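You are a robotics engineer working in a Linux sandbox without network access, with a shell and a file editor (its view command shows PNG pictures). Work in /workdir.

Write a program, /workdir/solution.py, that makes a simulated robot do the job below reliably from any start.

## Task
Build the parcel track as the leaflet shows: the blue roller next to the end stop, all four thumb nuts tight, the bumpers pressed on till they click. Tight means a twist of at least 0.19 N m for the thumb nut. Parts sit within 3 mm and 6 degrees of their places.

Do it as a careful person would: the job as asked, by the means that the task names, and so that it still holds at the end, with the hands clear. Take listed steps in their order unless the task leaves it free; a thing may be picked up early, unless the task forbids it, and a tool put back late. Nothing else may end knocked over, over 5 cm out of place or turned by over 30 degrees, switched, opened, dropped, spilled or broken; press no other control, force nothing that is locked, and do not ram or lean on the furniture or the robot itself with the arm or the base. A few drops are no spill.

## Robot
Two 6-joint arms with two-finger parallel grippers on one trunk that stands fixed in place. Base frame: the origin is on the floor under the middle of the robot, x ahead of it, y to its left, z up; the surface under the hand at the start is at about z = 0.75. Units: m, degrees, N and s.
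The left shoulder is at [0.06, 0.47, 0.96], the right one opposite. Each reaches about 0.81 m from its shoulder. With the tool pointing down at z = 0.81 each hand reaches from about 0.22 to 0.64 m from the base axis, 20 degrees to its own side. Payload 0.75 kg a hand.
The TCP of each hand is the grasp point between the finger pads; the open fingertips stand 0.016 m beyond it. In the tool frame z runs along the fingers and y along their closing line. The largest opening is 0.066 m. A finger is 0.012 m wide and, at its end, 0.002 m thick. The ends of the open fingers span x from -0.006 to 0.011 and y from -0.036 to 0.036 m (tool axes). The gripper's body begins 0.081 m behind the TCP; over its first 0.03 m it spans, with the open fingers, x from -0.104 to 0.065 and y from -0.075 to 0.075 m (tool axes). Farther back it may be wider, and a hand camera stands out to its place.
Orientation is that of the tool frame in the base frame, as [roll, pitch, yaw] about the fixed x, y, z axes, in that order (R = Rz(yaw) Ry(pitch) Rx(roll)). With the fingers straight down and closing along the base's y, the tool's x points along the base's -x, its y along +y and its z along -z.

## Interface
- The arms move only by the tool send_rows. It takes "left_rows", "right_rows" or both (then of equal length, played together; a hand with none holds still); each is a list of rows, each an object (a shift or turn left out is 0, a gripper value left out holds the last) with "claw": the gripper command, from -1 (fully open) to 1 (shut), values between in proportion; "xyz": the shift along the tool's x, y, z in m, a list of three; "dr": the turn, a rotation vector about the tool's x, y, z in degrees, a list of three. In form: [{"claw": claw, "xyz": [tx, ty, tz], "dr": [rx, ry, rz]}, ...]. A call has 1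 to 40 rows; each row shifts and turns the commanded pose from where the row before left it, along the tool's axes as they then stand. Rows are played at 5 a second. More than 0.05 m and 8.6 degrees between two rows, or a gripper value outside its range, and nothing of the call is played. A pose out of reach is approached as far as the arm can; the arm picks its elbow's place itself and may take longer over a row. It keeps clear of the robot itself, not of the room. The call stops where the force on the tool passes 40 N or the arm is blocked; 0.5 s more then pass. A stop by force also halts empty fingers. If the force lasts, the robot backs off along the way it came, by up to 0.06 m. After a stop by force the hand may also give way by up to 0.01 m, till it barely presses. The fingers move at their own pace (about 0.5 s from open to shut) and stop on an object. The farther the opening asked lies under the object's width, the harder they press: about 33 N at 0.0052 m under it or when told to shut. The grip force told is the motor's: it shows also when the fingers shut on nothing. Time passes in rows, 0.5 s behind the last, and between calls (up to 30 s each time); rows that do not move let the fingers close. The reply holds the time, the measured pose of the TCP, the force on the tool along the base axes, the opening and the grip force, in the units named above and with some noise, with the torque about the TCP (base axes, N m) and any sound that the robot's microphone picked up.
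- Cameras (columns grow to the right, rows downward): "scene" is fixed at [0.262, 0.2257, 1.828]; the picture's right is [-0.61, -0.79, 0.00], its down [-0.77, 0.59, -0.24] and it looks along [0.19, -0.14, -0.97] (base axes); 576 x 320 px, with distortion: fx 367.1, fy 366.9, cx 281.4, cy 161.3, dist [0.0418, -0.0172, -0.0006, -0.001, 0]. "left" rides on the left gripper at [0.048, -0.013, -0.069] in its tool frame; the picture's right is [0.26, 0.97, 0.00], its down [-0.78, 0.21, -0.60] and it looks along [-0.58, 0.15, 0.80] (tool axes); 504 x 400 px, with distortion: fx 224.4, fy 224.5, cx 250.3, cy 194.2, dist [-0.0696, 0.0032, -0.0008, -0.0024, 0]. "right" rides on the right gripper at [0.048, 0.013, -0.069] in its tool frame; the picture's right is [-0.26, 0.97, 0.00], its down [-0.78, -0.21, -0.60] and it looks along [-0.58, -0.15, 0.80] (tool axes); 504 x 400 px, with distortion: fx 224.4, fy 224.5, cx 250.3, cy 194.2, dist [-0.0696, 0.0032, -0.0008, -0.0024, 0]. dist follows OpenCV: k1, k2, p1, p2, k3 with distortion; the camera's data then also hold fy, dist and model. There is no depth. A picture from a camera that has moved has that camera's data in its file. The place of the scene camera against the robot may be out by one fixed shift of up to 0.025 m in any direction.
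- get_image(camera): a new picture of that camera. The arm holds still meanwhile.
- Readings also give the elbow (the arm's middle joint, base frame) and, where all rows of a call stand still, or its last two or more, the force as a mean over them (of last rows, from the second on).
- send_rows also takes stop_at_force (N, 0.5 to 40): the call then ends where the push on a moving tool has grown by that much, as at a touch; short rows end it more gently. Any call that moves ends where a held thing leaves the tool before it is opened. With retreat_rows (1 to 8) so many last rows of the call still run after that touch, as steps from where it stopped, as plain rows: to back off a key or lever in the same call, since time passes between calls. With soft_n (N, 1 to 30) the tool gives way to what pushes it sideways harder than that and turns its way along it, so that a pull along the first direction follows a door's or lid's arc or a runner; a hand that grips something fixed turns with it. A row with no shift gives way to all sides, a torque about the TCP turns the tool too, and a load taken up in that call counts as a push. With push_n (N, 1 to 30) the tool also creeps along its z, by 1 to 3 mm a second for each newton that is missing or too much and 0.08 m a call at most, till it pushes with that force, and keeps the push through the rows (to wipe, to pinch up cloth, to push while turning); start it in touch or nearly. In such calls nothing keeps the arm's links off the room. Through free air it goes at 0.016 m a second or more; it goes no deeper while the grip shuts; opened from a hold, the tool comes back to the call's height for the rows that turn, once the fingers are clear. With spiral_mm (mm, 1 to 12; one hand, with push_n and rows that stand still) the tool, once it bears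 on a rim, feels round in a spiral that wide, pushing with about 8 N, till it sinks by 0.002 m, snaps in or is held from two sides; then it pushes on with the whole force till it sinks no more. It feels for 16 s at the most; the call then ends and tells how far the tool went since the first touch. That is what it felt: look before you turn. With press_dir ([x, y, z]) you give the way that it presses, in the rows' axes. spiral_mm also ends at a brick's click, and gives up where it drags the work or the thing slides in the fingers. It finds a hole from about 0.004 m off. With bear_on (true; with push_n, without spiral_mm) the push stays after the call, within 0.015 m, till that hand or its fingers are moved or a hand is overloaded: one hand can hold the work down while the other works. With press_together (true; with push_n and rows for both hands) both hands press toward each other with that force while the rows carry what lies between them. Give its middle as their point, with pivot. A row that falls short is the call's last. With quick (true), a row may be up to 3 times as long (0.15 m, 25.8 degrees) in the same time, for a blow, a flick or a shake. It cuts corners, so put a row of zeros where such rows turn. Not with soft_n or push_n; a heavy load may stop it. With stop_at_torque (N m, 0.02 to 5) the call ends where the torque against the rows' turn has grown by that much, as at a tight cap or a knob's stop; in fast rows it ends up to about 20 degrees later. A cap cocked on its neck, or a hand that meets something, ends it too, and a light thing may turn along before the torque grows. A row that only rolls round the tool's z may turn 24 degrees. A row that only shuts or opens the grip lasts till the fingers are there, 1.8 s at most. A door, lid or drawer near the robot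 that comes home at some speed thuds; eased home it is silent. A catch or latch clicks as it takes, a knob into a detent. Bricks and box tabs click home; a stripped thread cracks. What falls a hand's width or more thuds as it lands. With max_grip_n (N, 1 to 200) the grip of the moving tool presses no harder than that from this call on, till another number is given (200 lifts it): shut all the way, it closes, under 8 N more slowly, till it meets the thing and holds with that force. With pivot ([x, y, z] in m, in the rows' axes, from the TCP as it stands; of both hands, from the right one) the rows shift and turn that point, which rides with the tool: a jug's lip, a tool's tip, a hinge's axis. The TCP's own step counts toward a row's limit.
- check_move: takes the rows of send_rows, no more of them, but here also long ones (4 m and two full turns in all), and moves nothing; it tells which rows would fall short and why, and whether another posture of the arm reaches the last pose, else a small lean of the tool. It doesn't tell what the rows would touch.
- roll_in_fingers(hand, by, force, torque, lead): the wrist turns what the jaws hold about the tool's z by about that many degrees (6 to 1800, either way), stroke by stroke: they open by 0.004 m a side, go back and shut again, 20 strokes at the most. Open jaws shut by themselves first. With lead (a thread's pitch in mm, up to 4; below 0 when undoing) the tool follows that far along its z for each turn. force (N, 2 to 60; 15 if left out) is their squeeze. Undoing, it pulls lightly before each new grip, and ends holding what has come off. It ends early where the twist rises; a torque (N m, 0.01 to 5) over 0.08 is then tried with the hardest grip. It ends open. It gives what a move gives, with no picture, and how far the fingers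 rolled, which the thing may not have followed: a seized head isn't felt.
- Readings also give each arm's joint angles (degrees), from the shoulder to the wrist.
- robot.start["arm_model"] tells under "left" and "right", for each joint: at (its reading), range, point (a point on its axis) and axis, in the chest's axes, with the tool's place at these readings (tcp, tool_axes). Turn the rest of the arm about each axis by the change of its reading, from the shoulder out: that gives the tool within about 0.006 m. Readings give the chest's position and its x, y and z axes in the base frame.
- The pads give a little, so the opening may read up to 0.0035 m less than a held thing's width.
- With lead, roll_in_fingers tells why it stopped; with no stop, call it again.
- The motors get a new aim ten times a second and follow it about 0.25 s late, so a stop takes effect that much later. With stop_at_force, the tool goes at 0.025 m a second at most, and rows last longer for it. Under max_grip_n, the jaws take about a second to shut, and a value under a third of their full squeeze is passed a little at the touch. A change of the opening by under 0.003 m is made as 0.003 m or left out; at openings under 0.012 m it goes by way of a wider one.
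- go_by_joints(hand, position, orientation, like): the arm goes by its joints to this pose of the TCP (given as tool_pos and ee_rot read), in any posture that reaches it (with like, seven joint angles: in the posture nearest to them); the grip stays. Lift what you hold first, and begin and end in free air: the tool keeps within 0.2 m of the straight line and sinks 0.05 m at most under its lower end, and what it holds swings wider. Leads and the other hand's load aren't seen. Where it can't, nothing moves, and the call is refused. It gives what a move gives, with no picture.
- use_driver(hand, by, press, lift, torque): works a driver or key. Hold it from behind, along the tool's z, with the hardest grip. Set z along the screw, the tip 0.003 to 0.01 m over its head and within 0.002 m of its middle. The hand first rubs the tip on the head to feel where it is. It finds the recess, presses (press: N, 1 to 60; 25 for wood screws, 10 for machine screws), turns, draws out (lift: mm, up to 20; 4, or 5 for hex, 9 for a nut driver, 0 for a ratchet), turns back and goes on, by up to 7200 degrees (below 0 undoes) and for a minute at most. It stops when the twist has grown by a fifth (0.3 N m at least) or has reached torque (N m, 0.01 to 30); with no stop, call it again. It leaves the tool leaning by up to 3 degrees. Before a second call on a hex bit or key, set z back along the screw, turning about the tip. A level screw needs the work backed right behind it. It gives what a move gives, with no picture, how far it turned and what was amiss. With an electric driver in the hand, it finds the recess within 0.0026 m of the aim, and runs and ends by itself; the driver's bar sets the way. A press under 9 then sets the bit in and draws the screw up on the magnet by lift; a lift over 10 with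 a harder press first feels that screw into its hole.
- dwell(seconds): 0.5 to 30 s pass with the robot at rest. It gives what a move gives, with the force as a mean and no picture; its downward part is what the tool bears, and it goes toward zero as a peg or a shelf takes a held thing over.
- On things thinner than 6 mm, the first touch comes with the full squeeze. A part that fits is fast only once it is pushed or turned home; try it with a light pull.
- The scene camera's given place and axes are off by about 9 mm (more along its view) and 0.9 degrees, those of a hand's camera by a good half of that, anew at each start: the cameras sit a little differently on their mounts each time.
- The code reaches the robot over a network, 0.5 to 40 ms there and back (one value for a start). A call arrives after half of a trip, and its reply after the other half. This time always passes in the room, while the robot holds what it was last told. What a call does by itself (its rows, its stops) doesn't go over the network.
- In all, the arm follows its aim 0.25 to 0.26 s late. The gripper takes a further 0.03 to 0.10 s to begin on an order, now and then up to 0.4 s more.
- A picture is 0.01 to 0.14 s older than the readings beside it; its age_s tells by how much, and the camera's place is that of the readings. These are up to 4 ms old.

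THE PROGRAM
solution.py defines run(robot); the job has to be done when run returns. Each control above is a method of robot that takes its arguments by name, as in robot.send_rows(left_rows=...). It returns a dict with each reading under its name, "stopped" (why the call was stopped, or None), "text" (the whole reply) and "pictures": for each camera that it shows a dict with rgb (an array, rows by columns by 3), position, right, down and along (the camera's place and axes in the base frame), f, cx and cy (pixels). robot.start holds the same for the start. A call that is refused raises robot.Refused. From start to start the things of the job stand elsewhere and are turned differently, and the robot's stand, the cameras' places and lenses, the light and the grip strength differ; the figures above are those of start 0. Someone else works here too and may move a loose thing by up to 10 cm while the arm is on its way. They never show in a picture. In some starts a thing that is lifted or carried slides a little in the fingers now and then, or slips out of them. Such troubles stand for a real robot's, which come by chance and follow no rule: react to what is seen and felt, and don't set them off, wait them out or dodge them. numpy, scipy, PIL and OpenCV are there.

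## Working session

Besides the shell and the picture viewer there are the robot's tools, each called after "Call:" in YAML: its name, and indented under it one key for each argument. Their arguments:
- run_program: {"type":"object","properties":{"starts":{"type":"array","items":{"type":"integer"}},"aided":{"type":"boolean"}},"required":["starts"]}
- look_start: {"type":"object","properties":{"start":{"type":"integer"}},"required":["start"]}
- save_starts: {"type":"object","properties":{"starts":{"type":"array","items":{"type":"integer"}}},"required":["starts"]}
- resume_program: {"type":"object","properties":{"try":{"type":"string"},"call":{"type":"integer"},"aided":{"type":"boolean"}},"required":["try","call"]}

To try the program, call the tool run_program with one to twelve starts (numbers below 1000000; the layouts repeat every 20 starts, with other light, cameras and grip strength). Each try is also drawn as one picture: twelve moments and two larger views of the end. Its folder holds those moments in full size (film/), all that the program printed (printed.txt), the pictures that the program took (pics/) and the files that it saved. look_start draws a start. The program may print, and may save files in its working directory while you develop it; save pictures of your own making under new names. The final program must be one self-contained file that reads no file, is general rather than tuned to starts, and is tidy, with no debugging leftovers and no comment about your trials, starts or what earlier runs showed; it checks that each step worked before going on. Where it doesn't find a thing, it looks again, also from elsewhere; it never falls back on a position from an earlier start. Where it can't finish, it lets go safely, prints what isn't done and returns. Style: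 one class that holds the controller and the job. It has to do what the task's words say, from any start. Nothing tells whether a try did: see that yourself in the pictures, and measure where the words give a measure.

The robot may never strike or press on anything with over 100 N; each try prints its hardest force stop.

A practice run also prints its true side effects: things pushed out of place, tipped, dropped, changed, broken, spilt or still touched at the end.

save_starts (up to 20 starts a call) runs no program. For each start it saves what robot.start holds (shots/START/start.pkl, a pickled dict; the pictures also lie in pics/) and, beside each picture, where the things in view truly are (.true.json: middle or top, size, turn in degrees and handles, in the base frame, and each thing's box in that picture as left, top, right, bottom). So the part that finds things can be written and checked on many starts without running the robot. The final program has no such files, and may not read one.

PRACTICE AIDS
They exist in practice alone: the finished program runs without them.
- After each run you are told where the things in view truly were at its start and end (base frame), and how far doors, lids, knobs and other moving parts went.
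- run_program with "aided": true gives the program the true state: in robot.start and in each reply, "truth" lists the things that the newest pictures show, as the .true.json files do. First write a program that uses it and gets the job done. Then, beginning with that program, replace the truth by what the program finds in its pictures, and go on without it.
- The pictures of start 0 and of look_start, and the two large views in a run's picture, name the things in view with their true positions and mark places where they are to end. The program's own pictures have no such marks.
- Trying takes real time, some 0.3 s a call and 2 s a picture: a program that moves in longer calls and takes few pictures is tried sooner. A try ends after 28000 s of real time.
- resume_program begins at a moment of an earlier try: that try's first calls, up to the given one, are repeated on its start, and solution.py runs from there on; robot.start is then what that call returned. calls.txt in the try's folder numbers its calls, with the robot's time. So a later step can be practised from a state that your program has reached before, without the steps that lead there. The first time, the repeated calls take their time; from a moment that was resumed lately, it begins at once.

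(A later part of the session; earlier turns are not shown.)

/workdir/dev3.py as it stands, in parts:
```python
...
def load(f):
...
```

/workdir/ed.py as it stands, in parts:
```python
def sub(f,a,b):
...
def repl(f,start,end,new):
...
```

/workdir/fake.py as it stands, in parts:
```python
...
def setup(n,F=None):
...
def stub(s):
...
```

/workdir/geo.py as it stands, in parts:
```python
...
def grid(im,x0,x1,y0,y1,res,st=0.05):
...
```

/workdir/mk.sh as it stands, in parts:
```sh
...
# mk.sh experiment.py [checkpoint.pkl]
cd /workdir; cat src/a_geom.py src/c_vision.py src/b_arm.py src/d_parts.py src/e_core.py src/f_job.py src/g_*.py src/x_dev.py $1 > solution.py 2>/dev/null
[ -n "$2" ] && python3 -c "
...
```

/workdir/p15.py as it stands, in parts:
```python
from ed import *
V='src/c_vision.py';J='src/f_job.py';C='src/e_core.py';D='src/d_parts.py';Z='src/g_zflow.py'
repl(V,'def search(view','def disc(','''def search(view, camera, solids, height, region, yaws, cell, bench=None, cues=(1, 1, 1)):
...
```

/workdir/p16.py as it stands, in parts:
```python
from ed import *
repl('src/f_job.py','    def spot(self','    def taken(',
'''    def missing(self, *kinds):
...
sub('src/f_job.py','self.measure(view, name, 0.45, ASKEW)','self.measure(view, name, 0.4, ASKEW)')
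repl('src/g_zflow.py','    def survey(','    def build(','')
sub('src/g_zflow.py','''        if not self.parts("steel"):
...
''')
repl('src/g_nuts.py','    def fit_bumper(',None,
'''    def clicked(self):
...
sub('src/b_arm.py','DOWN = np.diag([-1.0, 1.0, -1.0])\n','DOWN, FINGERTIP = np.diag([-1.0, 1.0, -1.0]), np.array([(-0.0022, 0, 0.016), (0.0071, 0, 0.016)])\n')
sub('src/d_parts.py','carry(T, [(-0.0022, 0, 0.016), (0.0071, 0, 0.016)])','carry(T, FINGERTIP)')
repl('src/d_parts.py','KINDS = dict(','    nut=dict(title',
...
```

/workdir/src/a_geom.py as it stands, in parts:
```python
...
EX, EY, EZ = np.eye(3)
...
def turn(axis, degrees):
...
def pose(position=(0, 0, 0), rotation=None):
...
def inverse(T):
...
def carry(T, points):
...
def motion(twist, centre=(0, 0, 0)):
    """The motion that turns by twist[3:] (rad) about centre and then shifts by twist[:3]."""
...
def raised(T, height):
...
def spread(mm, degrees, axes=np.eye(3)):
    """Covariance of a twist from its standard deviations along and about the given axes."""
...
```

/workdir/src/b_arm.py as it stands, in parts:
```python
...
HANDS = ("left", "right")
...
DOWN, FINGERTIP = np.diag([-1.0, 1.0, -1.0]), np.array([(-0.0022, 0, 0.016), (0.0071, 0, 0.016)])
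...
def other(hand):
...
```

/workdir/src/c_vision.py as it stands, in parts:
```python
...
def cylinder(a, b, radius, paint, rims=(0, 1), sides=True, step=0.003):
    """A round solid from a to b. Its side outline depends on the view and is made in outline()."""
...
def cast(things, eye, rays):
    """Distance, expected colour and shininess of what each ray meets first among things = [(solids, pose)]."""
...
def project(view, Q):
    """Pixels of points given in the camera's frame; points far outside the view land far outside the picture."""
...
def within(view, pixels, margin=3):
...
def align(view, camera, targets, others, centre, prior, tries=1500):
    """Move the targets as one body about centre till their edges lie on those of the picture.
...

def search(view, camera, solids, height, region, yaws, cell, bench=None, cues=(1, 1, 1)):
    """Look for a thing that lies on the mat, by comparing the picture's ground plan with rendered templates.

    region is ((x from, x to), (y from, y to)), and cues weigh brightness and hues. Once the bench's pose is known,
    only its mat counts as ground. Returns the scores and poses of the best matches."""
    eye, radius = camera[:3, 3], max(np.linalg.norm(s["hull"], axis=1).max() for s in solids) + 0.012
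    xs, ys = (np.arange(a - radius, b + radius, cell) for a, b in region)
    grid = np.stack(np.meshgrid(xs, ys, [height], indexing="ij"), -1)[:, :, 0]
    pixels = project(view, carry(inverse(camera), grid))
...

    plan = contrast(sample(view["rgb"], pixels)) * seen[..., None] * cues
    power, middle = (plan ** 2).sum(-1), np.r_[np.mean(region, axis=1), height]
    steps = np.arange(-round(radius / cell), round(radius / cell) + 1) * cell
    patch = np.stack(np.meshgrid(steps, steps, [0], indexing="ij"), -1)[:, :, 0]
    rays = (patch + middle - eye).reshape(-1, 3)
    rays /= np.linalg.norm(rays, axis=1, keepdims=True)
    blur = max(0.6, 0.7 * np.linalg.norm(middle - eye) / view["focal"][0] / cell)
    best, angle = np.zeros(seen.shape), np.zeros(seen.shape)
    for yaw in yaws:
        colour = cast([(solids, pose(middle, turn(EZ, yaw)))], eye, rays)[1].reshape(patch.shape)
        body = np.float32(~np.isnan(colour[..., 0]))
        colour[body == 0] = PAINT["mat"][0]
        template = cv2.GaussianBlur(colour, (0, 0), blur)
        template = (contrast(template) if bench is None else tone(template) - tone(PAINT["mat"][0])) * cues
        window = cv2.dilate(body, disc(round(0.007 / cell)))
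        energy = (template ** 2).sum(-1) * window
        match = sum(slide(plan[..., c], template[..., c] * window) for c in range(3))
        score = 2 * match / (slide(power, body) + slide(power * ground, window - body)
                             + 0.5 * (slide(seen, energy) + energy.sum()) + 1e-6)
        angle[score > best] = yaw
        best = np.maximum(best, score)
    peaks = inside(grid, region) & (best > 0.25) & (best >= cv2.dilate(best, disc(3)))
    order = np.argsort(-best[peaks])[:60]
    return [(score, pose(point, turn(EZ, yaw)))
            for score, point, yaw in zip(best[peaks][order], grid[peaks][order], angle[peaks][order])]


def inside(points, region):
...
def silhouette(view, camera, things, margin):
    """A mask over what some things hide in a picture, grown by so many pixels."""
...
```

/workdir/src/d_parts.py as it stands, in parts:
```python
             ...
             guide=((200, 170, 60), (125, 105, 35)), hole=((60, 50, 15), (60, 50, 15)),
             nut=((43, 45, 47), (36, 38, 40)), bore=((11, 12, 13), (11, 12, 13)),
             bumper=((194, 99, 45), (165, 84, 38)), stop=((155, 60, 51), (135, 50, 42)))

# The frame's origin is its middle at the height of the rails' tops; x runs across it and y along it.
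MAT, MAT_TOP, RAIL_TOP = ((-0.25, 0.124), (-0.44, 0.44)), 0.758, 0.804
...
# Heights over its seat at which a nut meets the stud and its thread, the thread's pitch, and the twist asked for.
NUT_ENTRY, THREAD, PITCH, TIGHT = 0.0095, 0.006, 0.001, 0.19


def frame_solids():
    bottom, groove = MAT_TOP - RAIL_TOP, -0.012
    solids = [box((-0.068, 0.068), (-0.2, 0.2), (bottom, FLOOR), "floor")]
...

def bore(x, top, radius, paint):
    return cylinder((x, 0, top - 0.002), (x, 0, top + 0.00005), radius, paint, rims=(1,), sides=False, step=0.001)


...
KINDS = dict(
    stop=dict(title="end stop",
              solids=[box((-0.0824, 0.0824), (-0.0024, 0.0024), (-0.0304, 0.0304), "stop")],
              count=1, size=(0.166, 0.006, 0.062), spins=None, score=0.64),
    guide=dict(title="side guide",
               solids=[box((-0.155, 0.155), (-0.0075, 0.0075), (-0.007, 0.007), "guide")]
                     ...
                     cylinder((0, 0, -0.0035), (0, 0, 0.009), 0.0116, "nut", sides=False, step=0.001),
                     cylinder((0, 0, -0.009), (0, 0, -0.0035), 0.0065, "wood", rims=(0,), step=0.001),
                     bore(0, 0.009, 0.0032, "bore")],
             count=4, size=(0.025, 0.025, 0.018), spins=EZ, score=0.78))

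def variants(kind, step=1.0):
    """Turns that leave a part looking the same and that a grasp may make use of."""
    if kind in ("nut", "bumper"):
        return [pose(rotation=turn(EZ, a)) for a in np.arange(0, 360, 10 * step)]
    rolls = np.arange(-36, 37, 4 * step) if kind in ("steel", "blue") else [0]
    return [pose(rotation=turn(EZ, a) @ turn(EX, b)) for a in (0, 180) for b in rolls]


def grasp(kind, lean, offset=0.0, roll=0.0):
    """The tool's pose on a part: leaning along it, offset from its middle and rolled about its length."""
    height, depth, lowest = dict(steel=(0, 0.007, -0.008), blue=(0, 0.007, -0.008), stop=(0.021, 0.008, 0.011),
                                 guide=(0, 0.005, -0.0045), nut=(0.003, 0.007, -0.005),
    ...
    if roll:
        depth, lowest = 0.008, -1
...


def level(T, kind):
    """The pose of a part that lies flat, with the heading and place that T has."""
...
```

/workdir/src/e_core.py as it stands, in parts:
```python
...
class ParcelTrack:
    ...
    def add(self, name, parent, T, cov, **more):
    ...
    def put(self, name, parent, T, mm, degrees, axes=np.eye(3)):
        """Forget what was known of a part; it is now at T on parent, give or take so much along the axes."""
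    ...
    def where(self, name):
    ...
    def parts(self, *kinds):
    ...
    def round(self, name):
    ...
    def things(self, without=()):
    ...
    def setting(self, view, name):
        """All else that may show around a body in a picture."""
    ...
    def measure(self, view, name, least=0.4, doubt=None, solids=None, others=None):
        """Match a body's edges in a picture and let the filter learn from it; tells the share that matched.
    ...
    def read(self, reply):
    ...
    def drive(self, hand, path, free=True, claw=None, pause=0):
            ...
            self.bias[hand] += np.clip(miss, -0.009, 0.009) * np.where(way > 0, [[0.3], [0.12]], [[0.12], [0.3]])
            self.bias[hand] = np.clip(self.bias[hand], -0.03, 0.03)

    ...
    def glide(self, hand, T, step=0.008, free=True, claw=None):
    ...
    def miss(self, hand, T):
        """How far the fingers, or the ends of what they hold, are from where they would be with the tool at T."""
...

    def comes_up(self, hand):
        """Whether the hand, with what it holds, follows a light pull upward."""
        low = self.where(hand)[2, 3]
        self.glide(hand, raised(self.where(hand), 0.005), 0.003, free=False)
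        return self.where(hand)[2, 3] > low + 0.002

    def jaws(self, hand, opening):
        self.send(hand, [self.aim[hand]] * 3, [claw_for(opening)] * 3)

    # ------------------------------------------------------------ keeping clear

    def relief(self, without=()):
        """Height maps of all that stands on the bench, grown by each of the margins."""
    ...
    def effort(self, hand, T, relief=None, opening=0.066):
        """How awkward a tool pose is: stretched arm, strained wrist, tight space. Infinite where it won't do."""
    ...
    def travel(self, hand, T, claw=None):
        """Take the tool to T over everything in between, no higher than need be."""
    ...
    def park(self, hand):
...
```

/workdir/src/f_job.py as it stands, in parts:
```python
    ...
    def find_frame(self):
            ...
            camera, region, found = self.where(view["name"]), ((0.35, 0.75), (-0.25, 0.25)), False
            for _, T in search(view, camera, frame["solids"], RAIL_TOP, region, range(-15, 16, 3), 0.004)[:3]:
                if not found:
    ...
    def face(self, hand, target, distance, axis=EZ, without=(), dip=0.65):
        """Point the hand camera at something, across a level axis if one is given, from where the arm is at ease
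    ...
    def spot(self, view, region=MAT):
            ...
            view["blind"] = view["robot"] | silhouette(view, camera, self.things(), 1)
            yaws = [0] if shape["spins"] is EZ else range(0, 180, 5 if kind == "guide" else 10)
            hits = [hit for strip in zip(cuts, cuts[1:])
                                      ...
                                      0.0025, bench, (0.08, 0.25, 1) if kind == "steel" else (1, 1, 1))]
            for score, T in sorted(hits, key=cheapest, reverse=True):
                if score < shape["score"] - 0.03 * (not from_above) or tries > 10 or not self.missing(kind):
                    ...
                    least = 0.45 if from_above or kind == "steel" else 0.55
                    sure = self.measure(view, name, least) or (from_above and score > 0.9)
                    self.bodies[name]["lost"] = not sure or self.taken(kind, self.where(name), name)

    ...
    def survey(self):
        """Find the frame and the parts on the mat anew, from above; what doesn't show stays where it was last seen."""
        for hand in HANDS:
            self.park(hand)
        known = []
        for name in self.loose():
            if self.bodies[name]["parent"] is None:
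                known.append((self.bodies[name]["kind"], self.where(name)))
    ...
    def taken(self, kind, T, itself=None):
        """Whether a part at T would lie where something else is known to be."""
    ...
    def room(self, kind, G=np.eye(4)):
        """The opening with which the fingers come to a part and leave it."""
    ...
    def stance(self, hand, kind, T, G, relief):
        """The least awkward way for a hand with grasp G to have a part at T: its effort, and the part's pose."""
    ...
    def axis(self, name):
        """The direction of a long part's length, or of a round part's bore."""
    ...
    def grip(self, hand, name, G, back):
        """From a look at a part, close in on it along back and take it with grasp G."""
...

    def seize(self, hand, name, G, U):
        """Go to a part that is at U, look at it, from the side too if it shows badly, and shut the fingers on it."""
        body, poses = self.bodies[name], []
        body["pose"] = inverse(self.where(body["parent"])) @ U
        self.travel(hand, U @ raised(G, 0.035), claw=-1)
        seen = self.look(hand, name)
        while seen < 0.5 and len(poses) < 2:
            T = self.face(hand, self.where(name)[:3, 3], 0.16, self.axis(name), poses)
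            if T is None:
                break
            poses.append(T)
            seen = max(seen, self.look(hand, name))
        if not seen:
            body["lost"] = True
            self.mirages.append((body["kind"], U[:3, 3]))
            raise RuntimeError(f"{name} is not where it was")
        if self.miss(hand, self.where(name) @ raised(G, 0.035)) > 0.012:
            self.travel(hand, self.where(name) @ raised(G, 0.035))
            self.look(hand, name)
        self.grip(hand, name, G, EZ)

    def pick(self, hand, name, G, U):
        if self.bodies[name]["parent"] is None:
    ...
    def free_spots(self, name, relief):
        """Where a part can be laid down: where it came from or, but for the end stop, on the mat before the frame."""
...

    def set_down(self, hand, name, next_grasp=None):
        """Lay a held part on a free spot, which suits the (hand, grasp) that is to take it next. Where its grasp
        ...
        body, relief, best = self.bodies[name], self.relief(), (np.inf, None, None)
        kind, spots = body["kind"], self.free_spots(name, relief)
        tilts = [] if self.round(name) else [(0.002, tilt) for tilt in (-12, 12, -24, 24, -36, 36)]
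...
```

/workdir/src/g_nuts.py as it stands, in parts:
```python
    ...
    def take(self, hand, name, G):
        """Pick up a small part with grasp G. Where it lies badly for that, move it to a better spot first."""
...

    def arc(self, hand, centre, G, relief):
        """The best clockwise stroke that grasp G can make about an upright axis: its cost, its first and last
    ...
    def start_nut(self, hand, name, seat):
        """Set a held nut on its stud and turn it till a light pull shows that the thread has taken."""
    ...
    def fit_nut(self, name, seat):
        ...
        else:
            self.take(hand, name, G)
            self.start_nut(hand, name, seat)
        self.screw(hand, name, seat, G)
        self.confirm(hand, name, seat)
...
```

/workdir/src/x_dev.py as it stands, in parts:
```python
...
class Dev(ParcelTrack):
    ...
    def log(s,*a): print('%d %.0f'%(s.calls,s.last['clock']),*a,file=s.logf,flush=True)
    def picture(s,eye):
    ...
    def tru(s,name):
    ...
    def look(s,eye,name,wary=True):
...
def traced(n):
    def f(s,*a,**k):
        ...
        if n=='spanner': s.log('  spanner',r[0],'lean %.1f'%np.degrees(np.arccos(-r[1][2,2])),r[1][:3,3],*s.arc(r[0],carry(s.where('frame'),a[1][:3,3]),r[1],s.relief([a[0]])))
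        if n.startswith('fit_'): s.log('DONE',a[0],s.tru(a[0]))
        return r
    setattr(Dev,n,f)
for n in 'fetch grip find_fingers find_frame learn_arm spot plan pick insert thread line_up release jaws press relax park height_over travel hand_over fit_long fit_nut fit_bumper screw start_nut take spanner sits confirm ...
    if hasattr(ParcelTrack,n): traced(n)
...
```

View /workdir/v/a.png

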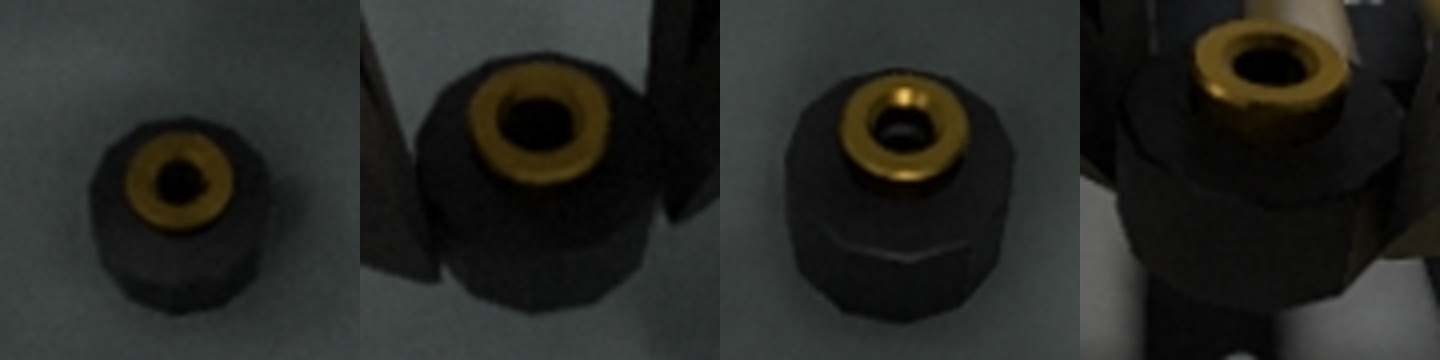

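```bash
cd /workdir && python3 - <<'E'
from ed import *
# --- model
sub('src/d_parts.py','''             nut=((43, 45, 47), (36, 38, 40)), bore=((11, 12, 13), (11, 12, 13)),
''','''             nut=((43, 45, 47), (36, 38, 40)), bore=((11, 12, 13), (11, 12, 13)),
             brass=((160, 125, 40), (75, 56, 22)),
''')
sub('src/d_parts.py','''def bore(x, top, radius, paint):
    return cylinder((x, 0, top - 0.002), (x, 0, top + 0.00005), radius, paint, rims=(1,), sides=False, step=0.001)
''','''def bore(x, mouth, radius, paint):
    return cylinder((x, 0, 0.75 * mouth), (x, 0, 1.006 * mouth), radius, paint, rims=(1,), sides=False, step=0.001)
''')
sub('src/d_parts.py','''0.0065, "wood", rims=(0,), step=0.001),
                     bore(0, 0.009, 0.0032, "bore")],''','''0.0068, "brass", rims=(0,), step=0.001),
                     bore(0, 0.009, 0.0032, "bore"), bore(0, -0.009, 0.0032, "bore")],''')
sub('src/d_parts.py','''NUT_ENTRY, THREAD, PITCH, TIGHT = 0.0095, 0.006, 0.001, 0.19
''','''NUT_ENTRY, THREAD, PITCH, TIGHT = 0.0095, 0.006, 0.001, 0.19

# The tilts at which a nut can rest on the mat, with the height of its middle.
NUT_RESTS = {0: 0.009, 43: 0.011, 90: 0.0124, 180: 0.009}
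''')
sub('src/c_vision.py','def search(view, camera, solids, height, region, yaws, cell, bench=None, cues=(1, 1, 1)):','def search(view, camera, solids, height, region, turns, cell, bench=None, cues=(1, 1, 1)):')
sub('src/c_vision.py','''    best, angle = np.zeros(seen.shape), np.zeros(seen.shape)
    for yaw in yaws:
        colour = cast([(solids, pose(middle, turn(EZ, yaw)))], eye, rays)[1].reshape(patch.shape)''','''    best, which = np.zeros(seen.shape), np.zeros(seen.shape, int)
    for k, R in enumerate(turns):
        colour = cast([(solids, pose(middle, R))], eye, rays)[1].reshape(patch.shape)''')
sub('src/c_vision.py','angle[score > best] = yaw','which[score > best] = k')
sub('src/c_vision.py','''    return [(score, pose(point, turn(EZ, yaw)))
            for score, point, yaw in zip(best[peaks][order], grid[peaks][order], angle[peaks][order])]''','''    return [(score, pose(point, turns[k]))
            for score, point, k in zip(best[peaks][order], grid[peaks][order], which[peaks][order])]''')
sub('src/d_parts.py','''def variants(kind, step=1.0):''','''def postures(kind, toppled):
    """The heights of its middle at which a part may lie on the mat, each with the turns that it may have there."""
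    if KINDS[kind]["spins"] is not EZ:
        return [(KINDS[kind]["size"][2] / 2, [turn(EZ, yaw) for yaw in range(0, 180, 5 if kind == "guide" else 10)])]
    if kind != "nut" or not toppled:
        return [(KINDS[kind]["size"][2] / 2, [np.eye(3)])]
    return [(height, [turn(EZ, yaw) @ turn(EY, tilt) for yaw in range(0, 360, 15 if tilt % 180 else 360)])
            for tilt, height in NUT_RESTS.items()]


def variants(kind):''')
sub('src/d_parts.py','np.arange(0, 360, 10 * step)','range(0, 360, 10)')
sub('src/d_parts.py','np.arange(-36, 37, 4 * step)','range(-36, 37, 4)')
sub('src/f_job.py','''            for _, T in search(view, camera, frame["solids"], RAIL_TOP, region, range(-15, 16, 3), 0.004)[:3]:''','''            turns = [turn(EZ, yaw) for yaw in range(-15, 16, 3)]
            for _, T in search(view, camera, frame["solids"], RAIL_TOP, region, turns, 0.004)[:3]:''')
repl('src/f_job.py','''            yaws = [0] if shape["spins"] is EZ''','''            for score, T in sorted(hits''','''            hits = [hit for strip in zip(cuts, cuts[1:]) for height, turns in postures(kind, not from_above)
                    for hit in search(view, camera, shape["solids"], MAT_TOP + height, (xs, strip), turns,
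                                      0.0025, bench, (0.08, 0.25, 1) if kind == "steel" else (1, 1, 1))]
''')
sub('src/f_job.py','''                    sure = self.measure(view, name, least) or (from_above and score > 0.9)
''','''                    sure = self.measure(view, name, least)
''')
# --- pull test, bias
repl('src/e_core.py','    def comes_up(self, hand):','    def jaws(','''    def comes_up(self, hand):
        """Whether the hand, with what it holds, follows a pull upward before more than its friction is felt."""
        low = self.where(hand)
        for height in (0.005, 0.008, 0.011):
            self.glide(hand, raised(low, height), 0.003, free=False)
            if self.where(hand)[2, 3] > low[2, 3] + 0.0025:
                break
            if self.last[hand + "_contact_force"][2] < -9:
                return False
        return True

''')
sub('src/e_core.py','np.clip(self.bias[hand], -0.03, 0.03)','np.clip(self.bias[hand], -0.015, 0.015)')
sub('src/g_zflow.py','''        for hand in HANDS:
            if self.adrift[hand]:
                self.park(hand)
''','''        for hand in HANDS:
            self.bias[hand][:] = 0
            if self.adrift[hand]:
                self.park(hand)
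''')
E
cat > t92.py <<'E'
# classify nuts in stored hand views
from dev3 import *
import random
def test(f,out):
    s,v=load(f)
    if v['name'][0]=='s' or any(s.held.values()): return
    s.measure(v,'frame');cam=s.where(v['name']);B=s.where('bench')
    for t in s.truth:
        c=np.array(t['centre'])
        if t['name']!='thumb nut' or not .76<c[2]<.775: continue
        ray=c-cam[:3,3];dist=np.linalg.norm(ray);uv=project(v,carry(inverse(cam),c))
        if dist>.3 or -ray[2]/dist<.6 or not within(v,uv,30) or v['robot'][int(uv[1]),int(uv[0])]: continue
        near=[n for n in s.parts('nut') if np.linalg.norm(s.where(n)[:3,3]-c)<.02]
        v['blind']=v['robot']|silhouette(v,cam,s.things(near),1);r=[]
        for (h,turns),tilt in zip(postures('nut',True),NUT_RESTS):
            hits=search(v,cam,KINDS['nut']['solids'],MAT_TOP+h,np.add.outer(c[:2],(-.03,.03)),turns,.0025,B)
            if not hits: r.append((0,0));continue
            sc,T=hits[0]
            others=s.things(near)+[(s.bodies['bench']['solids'],B)]+v['grippers'];bl=v['blind'];v['blind']=v['robot']
            fit=align(v,cam,[(KINDS['nut']['solids'],T)],others,T[:3,3],spread((4.5,4.5,1),(.5,.5,4)));v['blind']=bl
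            r.append((sc,fit['share']))
        out.append((f,t['tilt'],dist,-ray[2]/dist,r))
        print(f[5:-4],'tilt',t['tilt'],'d %.2f dip %.2f'%(dist,-ray[2]/dist),' | '.join('%.2f %.2f'%x for x in r),flush=True)
if __name__=='__main__':
    for f in sys.argv[1:]: test(f,[])
E
OMP_NUM_THREADS=1 python3 t92.py runs/029_start122/v{181,182,183,185,263,272,281,291,300,301,303,304}.pkl
```

```text
029_start122/v181 tilt 0 d 0.14 dip 0.81 0.94 0.97 | 0.91 0.47 | 0.89 0.46 | 0.66 0.29
029_start122/v182 tilt 180 d 0.16 dip 0.68 0.70 0.34 | 0.69 0.40 | 0.72 0.33 | 0.83 0.81
029_start122/v182 tilt 0 d 0.13 dip 0.82 0.87 0.85 | 0.87 0.36 | 0.83 0.34 | 0.55 0.31
029_start122/v185 tilt 0 d 0.12 dip 0.87 0.90 0.87 | 0.89 0.43 | 0.82 0.29 | 0.63 0.30
029_start122/v301 tilt 180 d 0.13 dip 0.89 0.73 0.51 | 0.73 0.63 | 0.70 0.33 | 0.83 0.83
029_start122/v303 tilt 180 d 0.13 dip 0.91 0.74 0.82 | 0.75 0.60 | 0.71 0.34 | 0.82 0.83
029_start122/v304 tilt 180 d 0.11 dip 0.79 0.73 0.88 | 0.74 0.57 | 0.73 0.34 | 0.84 0.71
```

```bash
cd /workdir && python3 - <<'E' > /tmp/list
import glob,re
for d in sorted(glob.glob('runs/029_start*')+glob.glob('runs/025_start*')):
    L=open(d+'/log.txt').read().split('\n')
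    for i,l in enumerate(L):
        if '> seize' in l and ('nut' in l or 'bumper' in l) and 'right' in l:
            m=[re.search(r'(v\d{3}) ',x) for x in L[i:i+8]];m=[x for x in m if x]
            if m: print(d+'/'+m[0].group(1)+'.pkl')
E
wc -l /tmp/list; split -n l/2 /tmp/list /tmp/part; (OMP_NUM_THREADS=1 timeout 500 python3 t92.py $(cat /tmp/partaa) > /tmp/oa &  OMP_NUM_THREADS=1 timeout 500 python3 t92.py $(cat /tmp/partab) > /tmp/ob; wait); cat /tmp/oa /tmp/ob | python3 -c "
import sys,numpy as np
R=[]
for l in sys.stdin:
    w=l.replace('|','').split();v=np.array(w[-8:],float).reshape(4,2);m=v[:,0]+v[:,1]/3
    if w[2]=='0': R.append((m[0]-m[1:].max(),m[0],l))
R.sort();print(len(R),np.percentile([r[0] for r in R],[0,2,10,50]),np.percentile([r[1] for r in R],[0,2,10,50]))
for r in R[:8]: print('%.2f'%r[0],r[2],end='')"
```

```text
137 /tmp/list
106 [0.02666667 0.07       0.1        0.14333333] [0.93666667 1.038      1.12333333 1.20333333]
0.03 025_start109/v145 tilt 0 d 0.12 dip 0.73 0.83 0.32 | 0.81 0.30 | 0.77 0.16 | 0.61 0.40
0.07 029_start124/v119 tilt 0 d 0.11 dip 0.74 0.82 0.40 | 0.79 0.29 | 0.80 0.25 | 0.60 0.41
0.07 025_start109/v172 tilt 0 d 0.13 dip 0.94 0.88 0.75 | 0.86 0.60 | 0.76 0.28 | 0.55 0.31
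0.07 025_start78/v118 tilt 0 d 0.12 dip 0.60 0.85 0.68 | 0.87 0.33 | 0.90 0.32 | 0.68 0.35
0.08 029_start136/v190 tilt 0 d 0.18 dip 0.69 0.90 0.94 | 0.88 0.58 | 0.90 0.71 | 0.67 0.42
0.09 025_start83/v173 tilt 0 d 0.13 dip 0.94 0.92 0.90 | 0.92 0.63 | 0.81 0.27 | 0.62 0.36
0.09 025_start112/v142 tilt 0 d 0.13 dip 0.92 0.90 0.75 | 0.88 0.53 | 0.80 0.36 | 0.63 0.33
0.10 025_start78/v118 tilt 0 d 0.11 dip 0.67 0.80 0.71 | 0.80 0.26 | 0.80 0.42 | 0.63 0.31
```

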